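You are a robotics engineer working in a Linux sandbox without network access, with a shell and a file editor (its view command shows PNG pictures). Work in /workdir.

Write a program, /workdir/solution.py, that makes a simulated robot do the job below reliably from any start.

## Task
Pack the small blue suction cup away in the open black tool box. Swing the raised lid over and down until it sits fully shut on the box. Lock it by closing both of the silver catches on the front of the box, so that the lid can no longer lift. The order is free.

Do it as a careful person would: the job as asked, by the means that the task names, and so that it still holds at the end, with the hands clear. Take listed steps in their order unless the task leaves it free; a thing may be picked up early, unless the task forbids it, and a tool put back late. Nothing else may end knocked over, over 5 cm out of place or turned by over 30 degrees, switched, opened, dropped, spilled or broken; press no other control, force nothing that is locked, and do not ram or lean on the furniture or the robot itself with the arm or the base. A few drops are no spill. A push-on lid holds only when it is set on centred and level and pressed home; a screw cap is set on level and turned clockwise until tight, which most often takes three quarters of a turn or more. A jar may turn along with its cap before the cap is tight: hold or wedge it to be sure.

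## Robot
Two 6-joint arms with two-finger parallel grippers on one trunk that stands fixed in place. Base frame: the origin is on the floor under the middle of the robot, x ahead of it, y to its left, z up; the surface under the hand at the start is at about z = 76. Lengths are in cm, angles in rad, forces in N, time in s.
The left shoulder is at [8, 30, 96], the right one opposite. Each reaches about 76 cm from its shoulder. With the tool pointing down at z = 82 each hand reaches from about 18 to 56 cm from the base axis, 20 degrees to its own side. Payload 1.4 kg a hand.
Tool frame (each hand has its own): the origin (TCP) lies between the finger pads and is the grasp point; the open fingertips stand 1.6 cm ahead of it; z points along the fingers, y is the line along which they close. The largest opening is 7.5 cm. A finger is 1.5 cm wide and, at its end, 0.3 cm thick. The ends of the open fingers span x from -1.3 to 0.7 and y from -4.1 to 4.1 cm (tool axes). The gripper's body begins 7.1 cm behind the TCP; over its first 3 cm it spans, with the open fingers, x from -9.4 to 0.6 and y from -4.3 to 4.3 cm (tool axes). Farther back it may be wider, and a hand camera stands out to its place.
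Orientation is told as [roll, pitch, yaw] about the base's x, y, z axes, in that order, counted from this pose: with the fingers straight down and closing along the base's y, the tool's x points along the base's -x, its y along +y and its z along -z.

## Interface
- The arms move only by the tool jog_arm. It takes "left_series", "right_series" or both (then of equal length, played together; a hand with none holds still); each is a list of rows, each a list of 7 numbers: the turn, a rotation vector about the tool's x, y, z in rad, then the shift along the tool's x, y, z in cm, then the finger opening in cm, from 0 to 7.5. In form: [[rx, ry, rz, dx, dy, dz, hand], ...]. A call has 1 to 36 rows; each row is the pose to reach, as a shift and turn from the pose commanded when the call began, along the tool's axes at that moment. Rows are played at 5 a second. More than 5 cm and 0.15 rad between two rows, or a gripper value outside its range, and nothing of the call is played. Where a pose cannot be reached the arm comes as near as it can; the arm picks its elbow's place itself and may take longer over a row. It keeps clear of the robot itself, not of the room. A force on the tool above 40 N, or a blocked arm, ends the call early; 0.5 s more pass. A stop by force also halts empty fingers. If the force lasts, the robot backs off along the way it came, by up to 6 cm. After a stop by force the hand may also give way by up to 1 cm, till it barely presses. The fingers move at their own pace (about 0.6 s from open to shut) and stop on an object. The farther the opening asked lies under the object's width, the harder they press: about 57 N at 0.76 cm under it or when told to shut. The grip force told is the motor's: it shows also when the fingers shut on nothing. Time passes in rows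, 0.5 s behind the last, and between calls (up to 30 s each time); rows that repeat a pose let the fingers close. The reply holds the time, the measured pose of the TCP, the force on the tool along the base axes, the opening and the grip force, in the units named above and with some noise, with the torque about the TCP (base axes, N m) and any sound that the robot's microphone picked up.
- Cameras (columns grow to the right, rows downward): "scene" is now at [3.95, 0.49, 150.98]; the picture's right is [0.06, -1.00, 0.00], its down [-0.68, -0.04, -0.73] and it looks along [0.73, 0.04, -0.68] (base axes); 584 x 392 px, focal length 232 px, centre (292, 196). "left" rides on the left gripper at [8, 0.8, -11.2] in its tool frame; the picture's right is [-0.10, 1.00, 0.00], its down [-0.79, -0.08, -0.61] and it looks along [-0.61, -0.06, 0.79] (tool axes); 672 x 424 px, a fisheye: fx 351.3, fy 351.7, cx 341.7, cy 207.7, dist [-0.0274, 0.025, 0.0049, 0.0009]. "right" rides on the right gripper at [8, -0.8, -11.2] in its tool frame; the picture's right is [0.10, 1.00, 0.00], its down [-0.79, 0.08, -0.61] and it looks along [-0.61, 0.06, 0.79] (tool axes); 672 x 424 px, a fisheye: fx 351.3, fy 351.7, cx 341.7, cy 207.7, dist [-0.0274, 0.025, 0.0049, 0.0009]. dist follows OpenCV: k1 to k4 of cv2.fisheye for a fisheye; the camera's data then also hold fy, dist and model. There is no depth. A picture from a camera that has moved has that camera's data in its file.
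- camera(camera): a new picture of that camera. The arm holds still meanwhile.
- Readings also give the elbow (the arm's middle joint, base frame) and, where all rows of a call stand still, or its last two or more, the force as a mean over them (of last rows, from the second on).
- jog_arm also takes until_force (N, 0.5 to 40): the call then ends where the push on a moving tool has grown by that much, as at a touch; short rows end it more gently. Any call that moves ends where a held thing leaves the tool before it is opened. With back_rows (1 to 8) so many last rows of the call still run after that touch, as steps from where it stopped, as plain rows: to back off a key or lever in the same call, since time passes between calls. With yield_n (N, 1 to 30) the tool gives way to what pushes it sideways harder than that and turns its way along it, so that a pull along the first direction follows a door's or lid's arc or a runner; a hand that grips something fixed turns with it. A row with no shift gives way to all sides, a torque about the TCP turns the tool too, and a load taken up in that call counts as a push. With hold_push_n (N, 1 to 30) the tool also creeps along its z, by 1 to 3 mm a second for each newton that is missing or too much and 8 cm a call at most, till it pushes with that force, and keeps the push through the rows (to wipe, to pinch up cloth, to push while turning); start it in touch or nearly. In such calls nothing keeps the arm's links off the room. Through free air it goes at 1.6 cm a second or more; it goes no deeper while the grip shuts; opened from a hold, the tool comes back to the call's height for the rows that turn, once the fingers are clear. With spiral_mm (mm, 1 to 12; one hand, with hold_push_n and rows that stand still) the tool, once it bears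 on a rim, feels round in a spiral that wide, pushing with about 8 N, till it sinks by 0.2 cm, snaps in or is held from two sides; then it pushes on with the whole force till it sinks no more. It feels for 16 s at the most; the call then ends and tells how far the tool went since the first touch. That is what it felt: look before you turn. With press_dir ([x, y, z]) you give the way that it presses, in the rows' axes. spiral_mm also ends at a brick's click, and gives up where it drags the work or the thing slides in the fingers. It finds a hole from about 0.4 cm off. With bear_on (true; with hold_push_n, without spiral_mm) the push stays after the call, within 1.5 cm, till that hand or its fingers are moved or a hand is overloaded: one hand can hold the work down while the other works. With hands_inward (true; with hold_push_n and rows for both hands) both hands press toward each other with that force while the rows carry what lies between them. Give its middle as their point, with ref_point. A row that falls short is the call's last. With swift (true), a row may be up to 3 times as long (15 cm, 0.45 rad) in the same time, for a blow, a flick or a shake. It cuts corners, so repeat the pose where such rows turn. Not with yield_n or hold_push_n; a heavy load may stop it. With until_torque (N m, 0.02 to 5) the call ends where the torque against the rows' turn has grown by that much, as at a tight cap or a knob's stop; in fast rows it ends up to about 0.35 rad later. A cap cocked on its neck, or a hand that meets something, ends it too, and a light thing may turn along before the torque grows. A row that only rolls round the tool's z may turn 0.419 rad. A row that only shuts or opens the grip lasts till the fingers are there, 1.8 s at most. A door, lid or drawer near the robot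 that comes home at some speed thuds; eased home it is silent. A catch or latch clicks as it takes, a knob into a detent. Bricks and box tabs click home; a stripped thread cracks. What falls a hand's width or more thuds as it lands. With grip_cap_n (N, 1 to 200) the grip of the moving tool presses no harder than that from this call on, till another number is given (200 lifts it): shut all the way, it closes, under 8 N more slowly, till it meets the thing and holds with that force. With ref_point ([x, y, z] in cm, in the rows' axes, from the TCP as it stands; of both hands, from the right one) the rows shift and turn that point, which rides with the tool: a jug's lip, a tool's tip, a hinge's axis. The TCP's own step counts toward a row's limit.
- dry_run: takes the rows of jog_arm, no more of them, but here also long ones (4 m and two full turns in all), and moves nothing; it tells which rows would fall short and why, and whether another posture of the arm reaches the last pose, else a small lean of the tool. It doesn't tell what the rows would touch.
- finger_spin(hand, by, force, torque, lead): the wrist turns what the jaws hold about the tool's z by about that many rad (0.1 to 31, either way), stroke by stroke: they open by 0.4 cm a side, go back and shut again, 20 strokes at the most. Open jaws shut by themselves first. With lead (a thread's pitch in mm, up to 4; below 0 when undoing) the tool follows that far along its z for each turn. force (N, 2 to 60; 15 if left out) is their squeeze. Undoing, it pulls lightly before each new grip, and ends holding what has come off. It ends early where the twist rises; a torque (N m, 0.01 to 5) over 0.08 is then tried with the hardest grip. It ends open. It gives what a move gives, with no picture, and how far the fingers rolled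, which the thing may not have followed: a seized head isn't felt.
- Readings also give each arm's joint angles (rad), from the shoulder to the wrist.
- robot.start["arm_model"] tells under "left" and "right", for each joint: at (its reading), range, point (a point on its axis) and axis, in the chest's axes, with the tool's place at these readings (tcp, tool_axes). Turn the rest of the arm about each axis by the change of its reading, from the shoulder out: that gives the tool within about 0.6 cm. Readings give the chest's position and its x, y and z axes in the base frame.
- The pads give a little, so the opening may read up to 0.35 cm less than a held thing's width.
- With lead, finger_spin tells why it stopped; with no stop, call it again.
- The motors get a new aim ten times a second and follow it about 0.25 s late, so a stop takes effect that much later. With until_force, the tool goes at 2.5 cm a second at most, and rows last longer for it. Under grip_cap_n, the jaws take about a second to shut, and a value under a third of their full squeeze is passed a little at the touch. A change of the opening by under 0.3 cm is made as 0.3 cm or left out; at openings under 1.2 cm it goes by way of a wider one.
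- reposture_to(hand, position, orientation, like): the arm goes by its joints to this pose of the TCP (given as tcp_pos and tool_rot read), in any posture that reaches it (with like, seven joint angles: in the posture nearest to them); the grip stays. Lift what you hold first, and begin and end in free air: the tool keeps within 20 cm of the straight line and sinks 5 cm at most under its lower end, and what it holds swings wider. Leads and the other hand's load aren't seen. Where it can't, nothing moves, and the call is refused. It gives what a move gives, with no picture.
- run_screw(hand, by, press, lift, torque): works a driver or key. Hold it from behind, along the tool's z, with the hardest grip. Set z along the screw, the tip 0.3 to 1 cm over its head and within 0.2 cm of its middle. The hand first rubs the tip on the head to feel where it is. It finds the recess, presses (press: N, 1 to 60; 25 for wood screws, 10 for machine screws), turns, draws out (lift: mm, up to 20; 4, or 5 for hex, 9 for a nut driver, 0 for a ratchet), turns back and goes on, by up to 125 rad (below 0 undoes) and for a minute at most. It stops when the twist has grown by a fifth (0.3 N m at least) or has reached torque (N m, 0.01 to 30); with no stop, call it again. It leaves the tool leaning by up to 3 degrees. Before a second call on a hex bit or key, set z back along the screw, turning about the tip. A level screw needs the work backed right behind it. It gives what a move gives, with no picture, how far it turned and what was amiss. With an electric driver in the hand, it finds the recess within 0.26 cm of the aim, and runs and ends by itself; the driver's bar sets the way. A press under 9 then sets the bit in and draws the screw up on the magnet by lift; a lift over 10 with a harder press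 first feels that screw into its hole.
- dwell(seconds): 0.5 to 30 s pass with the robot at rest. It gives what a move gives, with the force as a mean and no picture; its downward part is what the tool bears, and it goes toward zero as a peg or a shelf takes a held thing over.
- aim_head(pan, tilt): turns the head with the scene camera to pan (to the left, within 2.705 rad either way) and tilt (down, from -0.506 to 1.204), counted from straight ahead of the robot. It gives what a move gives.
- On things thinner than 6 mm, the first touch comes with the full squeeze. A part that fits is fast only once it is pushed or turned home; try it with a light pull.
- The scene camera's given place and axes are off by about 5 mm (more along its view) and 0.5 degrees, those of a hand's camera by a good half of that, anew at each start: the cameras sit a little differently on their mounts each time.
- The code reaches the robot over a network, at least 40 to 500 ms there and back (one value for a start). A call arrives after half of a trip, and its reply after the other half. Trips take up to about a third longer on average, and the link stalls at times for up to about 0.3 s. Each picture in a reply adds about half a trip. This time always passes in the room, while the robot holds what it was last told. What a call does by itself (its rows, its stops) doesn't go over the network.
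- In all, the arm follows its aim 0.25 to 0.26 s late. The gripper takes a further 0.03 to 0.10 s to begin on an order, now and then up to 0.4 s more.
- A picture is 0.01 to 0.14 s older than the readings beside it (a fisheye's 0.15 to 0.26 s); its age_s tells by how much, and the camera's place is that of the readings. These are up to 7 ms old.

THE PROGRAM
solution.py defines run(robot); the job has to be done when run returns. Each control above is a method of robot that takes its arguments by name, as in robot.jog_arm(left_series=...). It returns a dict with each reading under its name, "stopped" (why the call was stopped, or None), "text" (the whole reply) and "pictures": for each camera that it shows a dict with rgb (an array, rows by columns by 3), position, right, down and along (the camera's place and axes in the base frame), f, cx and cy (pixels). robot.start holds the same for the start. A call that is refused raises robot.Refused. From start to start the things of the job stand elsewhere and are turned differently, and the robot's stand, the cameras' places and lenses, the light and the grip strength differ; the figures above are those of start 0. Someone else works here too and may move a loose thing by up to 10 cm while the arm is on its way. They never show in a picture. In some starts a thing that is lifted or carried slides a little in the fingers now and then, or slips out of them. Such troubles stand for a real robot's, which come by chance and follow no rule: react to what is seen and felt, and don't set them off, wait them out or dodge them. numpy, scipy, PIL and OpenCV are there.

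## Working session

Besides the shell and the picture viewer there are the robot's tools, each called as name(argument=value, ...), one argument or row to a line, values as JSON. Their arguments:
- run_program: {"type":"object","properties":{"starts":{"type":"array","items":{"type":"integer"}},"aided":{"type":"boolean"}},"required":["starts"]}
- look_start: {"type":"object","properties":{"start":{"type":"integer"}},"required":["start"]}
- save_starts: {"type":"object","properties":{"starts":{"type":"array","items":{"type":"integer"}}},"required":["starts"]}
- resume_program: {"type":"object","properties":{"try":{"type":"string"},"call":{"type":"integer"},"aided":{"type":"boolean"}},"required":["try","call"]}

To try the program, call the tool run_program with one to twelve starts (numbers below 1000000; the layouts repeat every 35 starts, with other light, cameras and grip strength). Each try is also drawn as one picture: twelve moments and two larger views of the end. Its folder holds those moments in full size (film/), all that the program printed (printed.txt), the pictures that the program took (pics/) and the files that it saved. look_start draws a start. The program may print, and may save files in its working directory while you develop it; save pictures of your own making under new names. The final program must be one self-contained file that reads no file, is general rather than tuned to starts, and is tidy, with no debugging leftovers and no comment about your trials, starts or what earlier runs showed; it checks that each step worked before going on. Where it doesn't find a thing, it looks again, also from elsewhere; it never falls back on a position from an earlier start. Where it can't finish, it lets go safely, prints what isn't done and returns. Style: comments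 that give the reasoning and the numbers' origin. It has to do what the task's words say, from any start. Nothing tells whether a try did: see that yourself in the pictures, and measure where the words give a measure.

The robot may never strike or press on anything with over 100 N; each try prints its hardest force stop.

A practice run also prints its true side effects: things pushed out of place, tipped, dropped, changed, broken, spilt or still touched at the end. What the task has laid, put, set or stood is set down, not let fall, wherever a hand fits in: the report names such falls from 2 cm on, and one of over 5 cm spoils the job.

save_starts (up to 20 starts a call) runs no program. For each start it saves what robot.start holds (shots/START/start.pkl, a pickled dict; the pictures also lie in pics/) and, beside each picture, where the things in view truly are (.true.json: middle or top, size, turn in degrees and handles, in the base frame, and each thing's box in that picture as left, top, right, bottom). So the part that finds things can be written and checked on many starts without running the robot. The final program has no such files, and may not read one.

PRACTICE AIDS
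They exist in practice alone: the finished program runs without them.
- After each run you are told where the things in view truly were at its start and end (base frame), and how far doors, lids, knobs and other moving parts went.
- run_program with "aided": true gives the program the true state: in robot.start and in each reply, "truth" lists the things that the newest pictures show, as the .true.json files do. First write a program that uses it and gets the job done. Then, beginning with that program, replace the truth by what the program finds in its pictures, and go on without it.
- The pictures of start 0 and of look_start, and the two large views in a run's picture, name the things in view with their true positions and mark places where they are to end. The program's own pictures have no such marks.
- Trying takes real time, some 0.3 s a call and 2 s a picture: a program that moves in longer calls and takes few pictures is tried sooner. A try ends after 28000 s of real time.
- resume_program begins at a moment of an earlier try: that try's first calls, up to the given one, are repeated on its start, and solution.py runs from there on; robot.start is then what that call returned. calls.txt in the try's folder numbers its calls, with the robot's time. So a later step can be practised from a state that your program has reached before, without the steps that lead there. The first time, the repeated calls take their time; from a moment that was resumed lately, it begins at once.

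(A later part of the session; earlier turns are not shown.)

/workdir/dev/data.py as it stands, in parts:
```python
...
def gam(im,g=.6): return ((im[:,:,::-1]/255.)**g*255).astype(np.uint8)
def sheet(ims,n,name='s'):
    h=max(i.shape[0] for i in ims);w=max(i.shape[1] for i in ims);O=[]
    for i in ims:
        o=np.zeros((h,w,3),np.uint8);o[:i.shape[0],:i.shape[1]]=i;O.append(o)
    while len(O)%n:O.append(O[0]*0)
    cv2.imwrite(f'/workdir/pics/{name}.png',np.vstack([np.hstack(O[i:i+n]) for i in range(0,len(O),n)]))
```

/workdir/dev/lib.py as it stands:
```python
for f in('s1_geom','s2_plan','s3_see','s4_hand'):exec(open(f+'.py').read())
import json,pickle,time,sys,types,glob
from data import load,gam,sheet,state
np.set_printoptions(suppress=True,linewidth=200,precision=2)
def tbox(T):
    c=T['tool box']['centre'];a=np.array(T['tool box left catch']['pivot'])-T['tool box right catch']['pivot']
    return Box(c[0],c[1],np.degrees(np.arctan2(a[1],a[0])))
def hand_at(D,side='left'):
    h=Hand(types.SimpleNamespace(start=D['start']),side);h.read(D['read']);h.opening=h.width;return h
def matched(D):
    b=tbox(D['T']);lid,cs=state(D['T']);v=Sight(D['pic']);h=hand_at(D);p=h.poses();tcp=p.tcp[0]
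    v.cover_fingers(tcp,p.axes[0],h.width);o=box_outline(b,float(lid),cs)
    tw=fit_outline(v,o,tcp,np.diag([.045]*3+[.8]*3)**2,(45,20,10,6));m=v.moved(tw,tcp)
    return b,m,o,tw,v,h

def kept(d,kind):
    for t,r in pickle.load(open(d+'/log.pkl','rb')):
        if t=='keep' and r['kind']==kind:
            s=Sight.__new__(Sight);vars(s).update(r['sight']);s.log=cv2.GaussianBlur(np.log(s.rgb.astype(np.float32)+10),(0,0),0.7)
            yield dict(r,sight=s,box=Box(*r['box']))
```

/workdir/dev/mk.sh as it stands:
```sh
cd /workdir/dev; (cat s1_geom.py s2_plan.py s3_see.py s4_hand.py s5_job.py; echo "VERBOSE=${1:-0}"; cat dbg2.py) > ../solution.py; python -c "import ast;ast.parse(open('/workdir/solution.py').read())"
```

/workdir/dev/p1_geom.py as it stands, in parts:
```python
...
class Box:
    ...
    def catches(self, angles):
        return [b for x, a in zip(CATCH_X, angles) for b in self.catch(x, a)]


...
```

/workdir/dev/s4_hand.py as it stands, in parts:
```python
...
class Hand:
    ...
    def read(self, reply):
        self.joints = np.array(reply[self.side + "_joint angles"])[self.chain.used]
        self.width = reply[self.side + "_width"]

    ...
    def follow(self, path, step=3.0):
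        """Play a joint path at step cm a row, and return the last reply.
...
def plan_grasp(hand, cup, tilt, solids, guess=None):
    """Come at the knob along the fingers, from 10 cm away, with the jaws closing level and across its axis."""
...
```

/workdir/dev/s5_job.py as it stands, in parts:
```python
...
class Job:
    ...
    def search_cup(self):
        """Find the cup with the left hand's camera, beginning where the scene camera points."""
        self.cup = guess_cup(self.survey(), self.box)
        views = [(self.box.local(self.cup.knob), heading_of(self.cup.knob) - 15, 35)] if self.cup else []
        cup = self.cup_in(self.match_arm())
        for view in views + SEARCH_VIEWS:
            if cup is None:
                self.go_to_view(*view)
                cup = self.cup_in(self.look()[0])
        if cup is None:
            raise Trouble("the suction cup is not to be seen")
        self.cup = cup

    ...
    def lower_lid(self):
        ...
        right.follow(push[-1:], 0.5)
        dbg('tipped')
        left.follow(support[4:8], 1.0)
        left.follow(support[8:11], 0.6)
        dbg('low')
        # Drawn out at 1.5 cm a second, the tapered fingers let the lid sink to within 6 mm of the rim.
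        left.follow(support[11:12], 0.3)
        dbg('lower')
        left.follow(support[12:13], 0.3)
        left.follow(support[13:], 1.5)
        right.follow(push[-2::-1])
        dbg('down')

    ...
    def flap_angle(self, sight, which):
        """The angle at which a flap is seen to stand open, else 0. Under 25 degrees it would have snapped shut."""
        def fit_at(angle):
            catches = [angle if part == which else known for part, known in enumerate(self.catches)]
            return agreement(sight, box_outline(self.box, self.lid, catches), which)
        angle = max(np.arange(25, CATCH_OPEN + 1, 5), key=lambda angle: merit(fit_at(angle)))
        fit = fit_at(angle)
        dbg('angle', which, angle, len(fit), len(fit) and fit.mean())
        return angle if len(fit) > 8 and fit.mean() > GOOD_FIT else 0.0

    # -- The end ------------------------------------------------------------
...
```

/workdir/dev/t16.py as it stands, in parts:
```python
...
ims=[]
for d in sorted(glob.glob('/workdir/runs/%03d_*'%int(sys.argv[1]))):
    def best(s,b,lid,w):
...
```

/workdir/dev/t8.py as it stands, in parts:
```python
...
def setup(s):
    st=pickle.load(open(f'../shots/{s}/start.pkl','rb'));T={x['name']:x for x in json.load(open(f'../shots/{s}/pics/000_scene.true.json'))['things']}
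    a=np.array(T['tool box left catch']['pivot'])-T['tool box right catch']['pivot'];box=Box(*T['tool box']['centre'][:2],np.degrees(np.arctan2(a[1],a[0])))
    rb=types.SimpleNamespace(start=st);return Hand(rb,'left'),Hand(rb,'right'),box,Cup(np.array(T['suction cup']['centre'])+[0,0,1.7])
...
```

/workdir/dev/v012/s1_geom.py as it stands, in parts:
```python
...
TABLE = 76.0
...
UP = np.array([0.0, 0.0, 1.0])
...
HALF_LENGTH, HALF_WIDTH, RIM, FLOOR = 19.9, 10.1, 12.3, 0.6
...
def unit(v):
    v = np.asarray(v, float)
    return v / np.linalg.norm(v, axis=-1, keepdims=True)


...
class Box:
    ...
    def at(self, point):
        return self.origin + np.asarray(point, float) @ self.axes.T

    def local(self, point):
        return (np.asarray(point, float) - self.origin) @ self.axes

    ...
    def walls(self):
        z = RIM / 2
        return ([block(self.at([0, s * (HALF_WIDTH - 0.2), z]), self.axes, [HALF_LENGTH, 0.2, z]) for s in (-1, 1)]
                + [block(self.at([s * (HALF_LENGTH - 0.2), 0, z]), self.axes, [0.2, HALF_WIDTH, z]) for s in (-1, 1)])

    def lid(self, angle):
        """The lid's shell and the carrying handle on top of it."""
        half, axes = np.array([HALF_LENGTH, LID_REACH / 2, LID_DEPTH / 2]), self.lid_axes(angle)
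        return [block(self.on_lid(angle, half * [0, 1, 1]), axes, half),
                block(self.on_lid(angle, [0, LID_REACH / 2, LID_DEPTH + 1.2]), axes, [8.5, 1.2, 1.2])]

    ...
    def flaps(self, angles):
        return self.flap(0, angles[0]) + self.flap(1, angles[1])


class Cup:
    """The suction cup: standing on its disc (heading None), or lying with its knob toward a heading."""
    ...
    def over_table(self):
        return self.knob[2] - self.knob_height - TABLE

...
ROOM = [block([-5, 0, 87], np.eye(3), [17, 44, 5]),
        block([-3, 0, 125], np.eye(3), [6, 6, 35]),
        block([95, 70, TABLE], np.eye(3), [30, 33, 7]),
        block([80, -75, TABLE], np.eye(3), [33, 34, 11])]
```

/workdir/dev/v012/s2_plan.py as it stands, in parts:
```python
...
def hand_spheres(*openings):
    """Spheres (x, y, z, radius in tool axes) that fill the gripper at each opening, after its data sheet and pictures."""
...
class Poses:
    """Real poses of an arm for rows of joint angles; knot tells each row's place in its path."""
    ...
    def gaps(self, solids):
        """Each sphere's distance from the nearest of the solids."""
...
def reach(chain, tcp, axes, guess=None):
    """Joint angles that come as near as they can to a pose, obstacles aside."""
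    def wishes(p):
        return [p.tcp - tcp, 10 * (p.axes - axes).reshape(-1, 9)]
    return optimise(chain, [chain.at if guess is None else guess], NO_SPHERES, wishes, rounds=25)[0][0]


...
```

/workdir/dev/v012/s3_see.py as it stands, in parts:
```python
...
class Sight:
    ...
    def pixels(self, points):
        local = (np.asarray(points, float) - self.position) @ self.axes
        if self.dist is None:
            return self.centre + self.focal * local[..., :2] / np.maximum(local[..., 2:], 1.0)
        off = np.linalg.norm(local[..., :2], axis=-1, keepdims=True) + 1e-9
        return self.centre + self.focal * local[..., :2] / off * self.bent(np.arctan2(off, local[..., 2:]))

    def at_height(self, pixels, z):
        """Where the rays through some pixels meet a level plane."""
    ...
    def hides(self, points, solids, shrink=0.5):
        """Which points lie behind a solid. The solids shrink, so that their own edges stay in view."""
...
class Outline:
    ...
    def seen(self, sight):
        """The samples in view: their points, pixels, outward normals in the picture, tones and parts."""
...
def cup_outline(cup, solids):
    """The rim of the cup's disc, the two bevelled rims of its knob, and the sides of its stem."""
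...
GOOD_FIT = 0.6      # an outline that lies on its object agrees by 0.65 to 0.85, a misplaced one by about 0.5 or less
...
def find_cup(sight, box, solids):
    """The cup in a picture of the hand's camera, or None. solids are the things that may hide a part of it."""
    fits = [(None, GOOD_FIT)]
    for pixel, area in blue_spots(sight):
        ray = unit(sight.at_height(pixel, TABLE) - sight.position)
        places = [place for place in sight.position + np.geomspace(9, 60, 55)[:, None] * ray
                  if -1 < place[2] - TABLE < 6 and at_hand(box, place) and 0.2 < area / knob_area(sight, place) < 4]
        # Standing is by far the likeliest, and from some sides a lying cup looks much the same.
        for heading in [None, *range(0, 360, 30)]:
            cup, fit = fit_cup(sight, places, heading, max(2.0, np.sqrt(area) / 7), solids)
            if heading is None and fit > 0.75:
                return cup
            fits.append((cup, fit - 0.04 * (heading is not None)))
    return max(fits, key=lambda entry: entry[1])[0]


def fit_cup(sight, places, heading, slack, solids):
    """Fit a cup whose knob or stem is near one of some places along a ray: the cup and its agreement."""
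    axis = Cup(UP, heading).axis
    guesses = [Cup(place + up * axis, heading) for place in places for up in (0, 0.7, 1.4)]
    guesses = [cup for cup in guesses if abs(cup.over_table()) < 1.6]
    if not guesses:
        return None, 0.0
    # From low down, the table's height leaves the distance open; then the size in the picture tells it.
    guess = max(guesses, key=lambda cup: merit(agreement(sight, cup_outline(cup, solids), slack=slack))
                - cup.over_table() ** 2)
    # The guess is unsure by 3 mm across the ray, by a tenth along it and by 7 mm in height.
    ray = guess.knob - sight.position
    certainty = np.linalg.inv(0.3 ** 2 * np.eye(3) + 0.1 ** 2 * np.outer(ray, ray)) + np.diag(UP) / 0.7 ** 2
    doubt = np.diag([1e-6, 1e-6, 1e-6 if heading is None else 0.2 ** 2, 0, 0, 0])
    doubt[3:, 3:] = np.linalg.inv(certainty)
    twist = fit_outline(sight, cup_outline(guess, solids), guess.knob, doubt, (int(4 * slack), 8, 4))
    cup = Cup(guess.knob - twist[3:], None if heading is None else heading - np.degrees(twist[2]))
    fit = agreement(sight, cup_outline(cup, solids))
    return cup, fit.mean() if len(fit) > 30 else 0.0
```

View /workdir/pics/s.png

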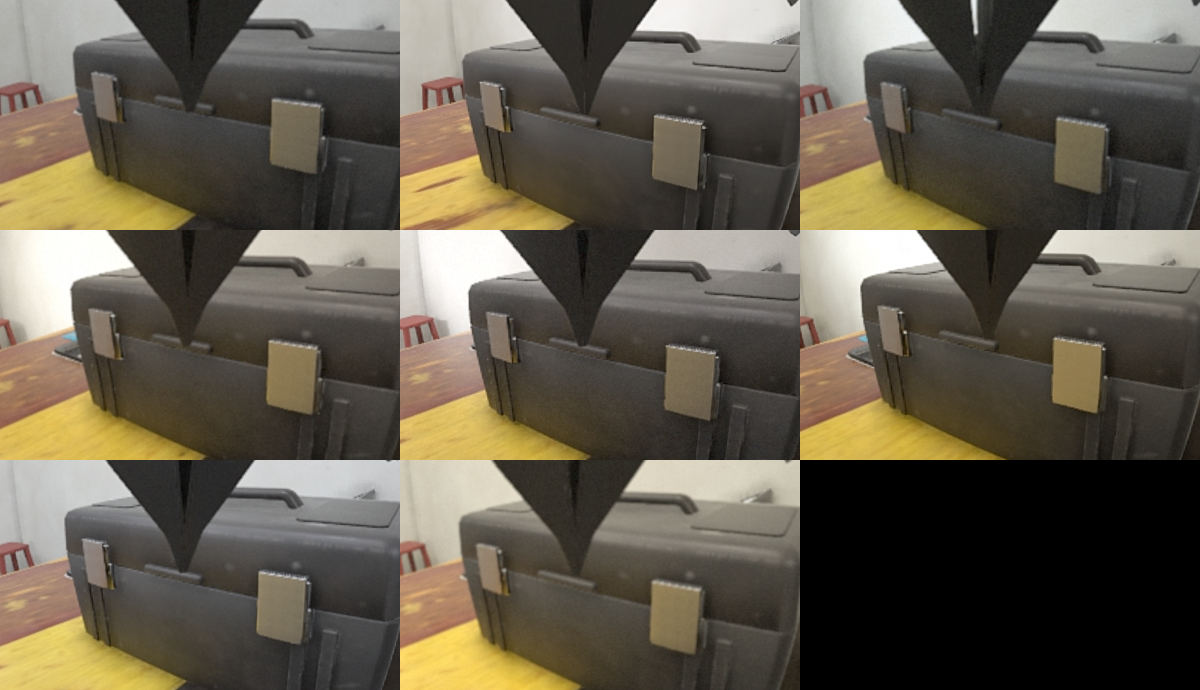

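```bash
cd /workdir/dev; export OMP_NUM_THREADS=1; cat > t17.py <<'E'
from t8 import *
for s in map(int,sys.argv[1:]):
    L,R,box,cup=setup(s);B=box.walls()+box.lid(105.)+box.flaps((100,100))+ROOM
    print('layout',s,box.origin[:2],box.yaw)
    for y in (12.5,14,16,19):
        out=[]
        for x in (-23,-17,-14,-11,-8,-4,0,4,8,11,14,17):
            cup=Cup(box.at([x,y,3.8]));res=[]
            for tilt in (15,40,55):
                G,cg=plan_grasp(L,cup,tilt,B);res.append((cg,tilt,G))
            cg,tilt,G=min(res,key=lambda r:r[0]);pg=Poses(L.chain,G,hand_spheres(5,1.5))
            out.append(f'{cg:3.0f}/{tilt}/{pg.gaps(B).min():4.1f}')
        print(y,' '.join(out),flush=True)
E
(python t17.py 9 10 > a.txt &  python t17.py 1 8 > b.txt; wait); cat a.txt b.txt; python - <<'E'
from t8 import *
for s in range(35):
    L,R,box,cup=setup(s);print(s,box.local(cup.knob)[:2],cup.knob[:2],end=' | ')
E
```

```text
layout 9 [52. -5.] 0.0
12.5   1/55/ 1.0   3/55/ 0.8  18/55/-0.0  53/55/-0.6  21/55/-0.5   1/55/ 0.9   0/55/ 1.1   1/55/ 1.0  14/55/ 0.1  48/55/-0.5  85/55/-1.5 113/55/-1.4
14   1/55/ 1.8   2/55/ 1.5   3/55/ 1.1  24/55/-0.3   6/55/ 0.4   0/55/ 1.6   0/55/ 2.3   1/55/ 1.9   2/55/ 1.2  20/55/-0.2  35/55/-0.2  39/55/-0.5
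16   0/40/ 2.7   1/55/ 1.6   2/55/ 1.3   2/55/ 1.2   1/55/ 1.4   0/40/ 2.3   0/40/ 2.9   0/40/ 2.2   1/55/ 1.6   2/55/ 1.2   4/55/ 0.6   8/55/ 0.2
19   1/40/ 4.4   1/55/ 2.5   0/55/ 2.4   0/40/ 2.2   0/40/ 2.7   0/40/ 3.5   0/40/ 5.8   0/40/ 2.9   0/40/ 2.5   0/40/ 2.0   1/55/ 2.7   1/55/ 2.2
layout 10 [ 49.1 -13.5] -3.576334374997351
12.5   1/55/ 1.0   3/55/ 0.7  18/55/-0.0  54/55/-0.5  17/55/-0.4   1/55/ 0.9   0/55/ 1.1   1/55/ 1.0  14/55/ 0.1  48/55/-0.5  74/55/-0.9  72/55/-1.3
14   1/55/ 1.7   1/55/ 1.2   3/55/ 1.1  21/55/-0.2   4/55/ 0.6   0/55/ 1.6   0/55/ 2.4   1/55/ 1.9   2/55/ 1.2  20/55/-0.2  35/55/-0.2  41/55/-0.6
16   0/40/ 2.3   1/40/ 2.0   1/55/ 1.7   2/55/ 1.2   1/55/ 1.5   0/40/ 2.3   0/40/ 3.3   0/40/ 2.3   1/55/ 1.6   2/55/ 1.2   4/55/ 0.6   9/55/ 0.2
19   0/40/ 4.0   1/55/ 2.2   1/55/ 2.6   0/55/ 2.5   0/40/ 2.6   0/40/ 3.8   0/40/ 5.5   0/40/ 3.1   0/40/ 2.5   1/55/ 3.4   1/55/ 2.7   1/55/ 2.1
layout 1 [ 62. -10.] 0.0
12.5   1/55/ 1.1   2/55/ 0.7  18/55/-0.0  54/55/-0.5  33/55/-0.4   2/55/ 0.7   1/55/ 1.0   2/55/ 0.8  14/55/ 0.1  52/55/-0.5 137/55/-0.6 421/55/-1.2
14   0/55/ 1.8   1/55/ 1.3   3/55/ 1.1  25/55/-0.3  10/55/ 0.2   1/55/ 1.1   1/55/ 2.4   1/55/ 1.8   2/55/ 1.2  22/55/-0.3  89/55/-0.5 299/55/-1.1
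16   0/40/ 2.6   1/40/ 2.1   1/55/ 1.8   2/55/ 1.2   1/55/ 1.3   0/55/ 2.2   0/40/ 2.6   1/55/ 3.2   1/55/ 1.8   7/55/ 0.3  56/55/-0.0 192/55/-1.0
19   0/40/ 4.4   0/40/ 2.2   0/40/ 2.3   0/40/ 2.3   0/40/ 2.5   0/40/ 2.8   0/40/ 5.1   1/40/ 4.9   1/55/ 4.0   2/55/ 1.7  15/55/ 0.7  85/55/ 0.3
layout 8 [65.1  2.9] 3.5763343749973533
12.5   1/55/ 1.1   2/55/ 0.7  18/55/-0.0  54/55/-0.5  38/55/-0.4   3/55/ 0.6   1/55/ 1.0   2/55/ 0.8  14/55/ 0.1  50/55/-0.5 125/55/-0.7 306/55/-1.0
14   1/55/ 2.3   1/55/ 1.3   3/55/ 1.1  25/55/-0.3  12/55/ 0.0   1/55/ 1.0   1/55/ 2.2   1/55/ 1.8   2/55/ 1.2  21/55/-0.3  82/55/-0.8 215/55/-0.8
16   0/40/ 2.5   1/55/ 1.8   1/55/ 1.4   2/55/ 1.2   1/55/ 1.3   0/55/ 2.0   0/40/ 2.6   1/40/ 2.2   1/55/ 1.7   7/55/ 0.3  51/55/-0.2 145/55/-0.9
19   0/40/ 5.2   0/40/ 2.3   0/40/ 2.5   0/40/ 2.3   0/40/ 2.4   0/15/ 2.5   0/40/ 4.4   1/40/ 4.9   1/55/ 2.6   2/55/ 1.6  13/55/ 0.5  66/55/-0.1
0 [-1.5 21.9] [56.  18.9] | 1 [ 4.2 19.9] [66.2  9.9] | 2 [ 0.  26.7] [60.2 14. ] | 3 [-19.5  14.7] [42.5  9.7] | 4 [-1.1 19.5] [54.  23.8] | 5 [-14.5  29.8] [42.5 24.8] | 6 [-3.3 36.9] [54.  18.7] | 7 [-12.5  18.1] [49.5 13.1] | 8 [-8.7 20.4] [55.1 22.7] | 9 [-7.1 14.4] [44.9  9.4] | 10 [-10.3  23.3] [40.3 10.4] | 11 [-9.4 31.9] [45.6 25.9] | 12 [11.8 15.8] [60.6 13.2] | 13 [-7.9 27.4] [44.1 22.4] | 14 [ 0.9 25.5] [52.9 20.5] | 15 [-7.4 23.7] [50.3  8.9] | 16 [-15.3  40.3] [40.5 26.8] | 17 [-17.6  24.6] [36.  16.9] | 18 [-6.8 18.7] [50.2  8.7] | 19 [-20.9  24.6] [41.4 19.6] | 20 [-8.6 33.1] [53.4 23.1] | 21 [-15.4  18.4] [36.6 13.4] | 22 [ 1.6 17.8] [63.6 17.8] | 23 [-8.5 18.9] [48.5 13.9] | 24 [-8.4 17.2] [45.9  5.8] | 25 [-6.  25.9] [51.  15.9] | 26 [-9.3 27.2] [46.6 19.4] | 27 [-8.7 27.7] [46.8 22.7] | 28 [-7.3 23.1] [48.5  8.2] | 29 [-1.2 14.3] [60.8  9.3] | 30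 [-14.1  26.9] [47.9 21.9] | 31 [-20.   26.6] [40.6 20.9] | 32 [-2.7 25.6] [49.2 15.1] | 33 [-11.7  33.5] [49.3 28.6] | 34 [-14.2  20.6] [37.8 15.6] | 
```

```bash
cd /workdir/dev; export OMP_NUM_THREADS=1; cat > t18.py <<'E'
from t8 import *
import t8
ta=t8.tool_axes
for s in map(int,sys.argv[1:]):
    L,R,box,cup=setup(s);B=box.walls()+box.lid(105.)+box.flaps((100,100))+ROOM
    print('layout',s,box.origin[:2],box.yaw,L.chain.low,L.chain.high,L.chain.at)
    for y in (12.5,14):
        out=[]
        for x in (-14,-11,-8,8,11,14,17):
            cup=Cup(box.at([x,y,3.8]));res=[]
            for tilt in (-30,-45):
              for sg in (-1,1):
                for h in (-80,-45):
                    q=reach(L.chain,cup.knob+3*UP,ta(h,-tilt));q[5]=np.clip(q[5]+sg*np.pi,L.chain.low[5],L.chain.high[5])
                    G,cg=plan_grasp(L,cup,tilt,B,np.tile(q,(4,1)));res.append((cg,tilt,G))
            cg,tilt,G=min(res,key=lambda r:r[0]);pg=Poses(L.chain,G,hand_spheres(5,1.5))
            out.append(f'{cg:3.0f}/{tilt}/{pg.gaps(B).min():4.1f}/{G[-1,5]:.1f}')
        print(y,' '.join(out),flush=True)
E
(python t18.py 9 > a.txt &  python t18.py 1 > b.txt; wait); cat a.txt b.txt
```

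```text
layout 9 [52. -5.] 0.0 [-2.5 -1.4  0.6 -1.4  0.3 -2. ] [2.9 2.  3.  1.4 2.8 2. ] [ 0.   0.5  1.6  1.   1.6 -0. ]
12.5  13/-45/ 0.7/2.0   8/-45/ 0.6/1.2   9/-45/ 0.5/1.2   6/-45/ 0.7/2.0   9/-45/ 0.6/2.0  20/-45/ 0.5/2.0  51/-45/ 0.6/2.0
14   2/-45/ 1.3/2.0   2/-45/ 1.1/0.9   0/-45/ 1.2/1.0   1/-45/ 1.4/2.0   2/-45/ 1.1/2.0   9/-45/ 1.1/2.0  38/-45/ 1.1/2.0
layout 1 [ 62. -10.] 0.0 [-2.5 -1.4  0.6 -1.4  0.3 -2. ] [2.9 2.  3.  1.4 2.8 2. ] [-0.   0.5  1.6  1.   1.6 -0. ]
12.5   9/-45/ 0.6/2.0  13/-45/ 0.7/1.4   5/-45/ 0.8/1.5 115/-45/-0.0/2.0 221/-45/-0.3/2.0 367/-45/-0.6/2.1 634/-45/-1.6/2.0
14   2/-45/ 1.2/2.0   2/-45/ 1.1/1.4   1/-45/ 1.5/1.5  91/-45/ 0.6/2.0 178/-45/ 0.3/2.0 300/-45/ 0.1/2.0 529/-45/-1.2/2.0
```

```bash
cd /workdir/dev; export OMP_NUM_THREADS=1; cat > ed.py <<'E'
def sub(f,a,b):
    s=open(f).read();assert s.count(a)==1,(f,a,s.count(a));open(f,'w').write(s.replace(a,b))
def between(f,a,b,new):
    s=open(f).read();i=s.index(a);j=s.index(b,i);open(f,'w').write(s[:i]+new+s[j:])
E
python - <<'E'
from ed import *
sub('s5_job.py','''        return angle if len(fit) > 8 and fit.mean() > GOOD_FIT else 0.0
''','''        if len(fit) < 15:
            return self.catches[which]
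        # It takes a clear picture of an open flap to overrule its click, and a clear lack of one to do without.
        return angle if fit.mean() > GOOD_FIT + (-0.1 if self.catches[which] else 0.1) else 0.0
''')
sub('s5_job.py','left.follow(support[12:13], 0.3)','left.follow(support[12:13], 0.2)')
sub('s3_see.py','''        ray = unit(sight.at_height(pixel, TABLE) - sight.position)
''','''        # At the picture's border too little of the cup shows to tell how it lies.
        if min(*pixel, *(sight.rgb.shape[1::-1] - pixel)) < 1.2 * np.sqrt(area):
            continue
        ray = unit(sight.at_height(pixel, TABLE) - sight.position)
''')
sub('s3_see.py','if -1 < place[2] - TABLE < 6 and','if -1 < place[2] - TABLE < 7 and')
sub('s3_see.py','    guesses = [cup for cup in guesses if abs(cup.over_table()) < 1.6]\n','''    # The arm's error may put it 1.6 cm too high or too low, and the box's floor adds its own thickness.
    guesses = [cup for cup in guesses if -1.6 < cup.over_table() < 1.6 + FLOOR]
''')
E
cat > t19.py <<'E'
from lib import *
import lib
f=lib.fit_cup;last=[]
def fc(*a):
    r=f(*a);last.append(r[1]);return r
lib.fit_cup=fc
ims=[]
for d in sorted(sum((glob.glob('/workdir/runs/'+a) for a in sys.argv[1:]),[])):
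    for K in kept(d,'cup'):
        T=K['T'];s=K['sight'];tb=tbox(T);b=K['box'];C=T['suction cup']
        k=np.array(C['centre'])+[0,0,1.7*(C['tilt']<20)];k=b.at(tb.local(k));px=s.pixels(k)
        vis=(px>0).all() and (px<[672,424]).all() and not s.blind[int(px[1]),int(px[0])] and not s.hides(k[None],K['solids'])[0]
        last.clear();t=time.time();c=find_cup(s,b,K['solids'])
        mid=c and (c.knob-1.7*c.axis if C['tilt']>=20 else c.knob)
        print(d[-7:],K['n'],'vis' if vis else '   ',px.round(),np.array([last[0],max(last[1:],default=0)]) if last else '',(mid-k,c.heading and round(c.heading)) if c else '',round(np.linalg.norm(k-s.position)),'tilt',C['tilt'],'yaw',C['yaw'],round(time.time()-t,1))
        if C['tilt']>=20 and (c or vis):
            u,w=np.clip(px,0,[671,423]).astype(int);im=np.pad(gam(s.rgb,.7),((70,70),(70,70),(0,0)))[w:w+140,u:u+140];im=cv2.resize(im,None,fx=2,fy=2)
            if c:
              for q in cup_outline(c,K['solids']).seen(s)[1]:cv2.circle(im,tuple(np.rint((q-[u-70,w-70]+.5)*2-.5).astype(int)),1,(0,0,255),-1)
            im=im[::-1,::-1].copy();cv2.putText(im,f"{d.split('start')[1]}:{K['n']}",(3,15),0,.5,(0,255,255),1);ims.append(im)
if ims:sheet(ims[:20],5)
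E
python t19.py '013*'; sh mk.sh 0
```

```text
start38 9 vis [166.   0.]   26 tilt 0 yaw -112.0 0.0
start38 12 vis [346. 125.] [0.85 0.  ] (array([-0.07,  0.16,  0.14]), None) 31 tilt 0 yaw -112.0 0.1
start38 15 vis [342.  98.] [0.87 0.  ] (array([-0.03,  0.3 ,  0.04]), None) 23 tilt 0 yaw -112.0 0.1
start38 18 vis [499. 147.] [0.84 0.  ] (array([0.04, 0.1 , 0.09]), None) 19 tilt 0 yaw -106.0 0.1
start38 24 vis [282.  29.]   28 tilt 0 yaw -106.0 0.0
start38 27 vis [335.  89.] [0.87 0.  ] (array([-0.14,  0.21,  0.24]), None) 22 tilt 0 yaw -106.0 0.1
start38 31 vis [340. 154.] [0.8 0. ] (array([-0.02,  0.12,  0.1 ]), None) 17 tilt 0 yaw -106.0 0.2
start38 43 vis [325. 119.] [0.84 0.  ] (array([ 0.21, -0.03,  0.64]), None) 14 tilt 0 yaw -28.0 0.1
start39 9 vis [413.  57.] [0.85 0.  ] (array([ 0.05,  0.23, -0.09]), None) 32 tilt 0 yaw -73.0 0.1
start39 12 vis [338. 100.] [0.87 0.  ] (array([-0.14,  0.12, -0.07]), None) 23 tilt 0 yaw -73.0 0.1
start39 16     [274. 190.] [0.23 0.52]  23 tilt 0 yaw -74.0 0.9
start39 22 vis [307.  42.] [0.84 0.  ] (array([-0.08,  0.17,  0.02]), None) 31 tilt 0 yaw -74.0 0.1
start39 25 vis [338. 102.] [0.9 0. ] (array([-0.07,  0.12, -0.1 ]), None) 23 tilt 0 yaw -74.0 0.1
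start39 29 vis [343. 153.] [0.84 0.  ] (array([-0.16,  0.14,  0.21]), None) 17 tilt 0 yaw -74.0 0.2
start39 44 vis [346.  93.] [0.82 0.  ] (array([ 0.19, -0.49,  0.64]), None) 13 tilt 0 yaw 15.0 0.1
start42 9     [290. -12.]   26 tilt 0 yaw -16.0 0.0
start42 12 vis [344. 116.] [0.84 0.  ] (array([-0.53,  0.73,  0.27]), None) 30 tilt 0 yaw -16.0 0.1
start42 15 vis [343. 103.] [0.86 0.  ] (array([-0.05,  0.22,  0.16]), None) 23 tilt 0 yaw -16.0 0.1
start42 21 vis [343. 159.] [0.83 0.  ] (array([0.01, 0.22, 0.15]), None) 17 tilt 0 yaw -16.0 0.1
start42 34 vis [328. 107.] [0.78 0.  ] (array([0.6 , 0.05, 0.64]), None) 14 tilt 0 yaw 69.0 0.1
start46 9     [ 470. -118.]   23 tilt 0 yaw -2.0 0.0
start46 12 vis [348. 122.] [0.81 0.  ] (array([ 0.23,  0.18, -0.11]), None) 31 tilt 0 yaw -2.0 0.1
start46 15 vis [337. 105.] [0.84 0.  ] (array([-0.17,  0.08,  0.49]), None) 23 tilt 0 yaw -2.0 0.1
start46 19 vis [350. 148.] [0.82 0.  ] (array([-0.18,  0.04,  0.63]), None) 17 tilt 0 yaw -2.0 0.1
start46 34 vis [356. 158.] [0.75 0.  ] (array([ 0.41, -0.8 ,  1.29]), None) 15 tilt 0 yaw 97.0 0.1
start49 9 vis [464.  30.] [0.86 0.  ] (array([ 0.69, -0.04, -0.67]), None) 31 tilt 0 yaw 110.0 0.1
start49 12 vis [332. 101.] [0.87 0.  ] (array([ 0.01, -0.16,  0.23]), None) 22 tilt 0 yaw 110.0 0.1
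start49 18 vis [341. 152.] [0.85 0.  ] (array([0.24, 0.21, 0.5 ]), None) 17 tilt 0 yaw 110.0 0.1
start49 34 vis [350. 145.] [0.83 0.  ] (array([ 0.09, -0.35,  1.22]), None) 15 tilt 0 yaw -138.0 0.1
start50 9 vis [403.   1.] [0. 0.]  26 tilt 0 yaw 133.0 0.0
start50 12 vis [353. 124.] [0.86 0.  ] (array([ 0.04,  0.13, -0.33]), None) 31 tilt 0 yaw 133.0 0.1
start50 15 vis [327.  99.] [0.85 0.  ] (array([ 0.05, -0.07,  0.03]), None) 23 tilt 0 yaw 133.0 0.1
start50 19 vis [339. 158.] [0.82 0.  ] (array([-0.05,  0.12,  0.2 ]), None) 17 tilt 0 yaw 133.0 0.1
start50 32 vis [315. 136.] [0.85 0.  ] (array([ 1.12, -0.18,  1.28]), None) 14 tilt 0 yaw -137.0 0.1
start56 9     [245. -24.]   26 tilt 0 yaw 149.0 0.0
start56 12 vis [346. 115.] [0.86 0.  ] (array([-0.35,  0.37,  0.3 ]), None) 30 tilt 0 yaw 149.0 0.1
start56 15 vis [356. 115.] [0.86 0.  ] (array([-0.12, -0.07,  0.19]), None) 23 tilt 0 yaw 149.0 0.1
start56 19 vis [340. 160.] [0.85 0.  ] (array([-0.01, -0.19, -0.01]), None) 17 tilt 0 yaw 149.0 0.1
start56 32 vis [346. 122.] [0.8 0. ] (array([ 0.31, -0.29,  0.64]), None) 14 tilt 0 yaw -110.0 0.1
start64 9 vis [366.  82.] [0.86 0.  ] (array([-0.49,  0.76,  0.59]), None) 34 tilt 0 yaw -77.0 0.1
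start64 12 vis [343.  82.] [0.82 0.  ] (array([-0.01,  0.35,  0.05]), None) 23 tilt 0 yaw -77.0 0.1
start64 18 vis [350. 174.] [0.8 0. ] (array([0.01, 0.27, 0.17]), None) 17 tilt 0 yaw -77.0 0.1
start64 32 vis [318. 151.] [0.81 0.  ] (array([-0.  ,  0.44,  0.71]), None) 15 tilt 0 yaw 1.0 0.1
```

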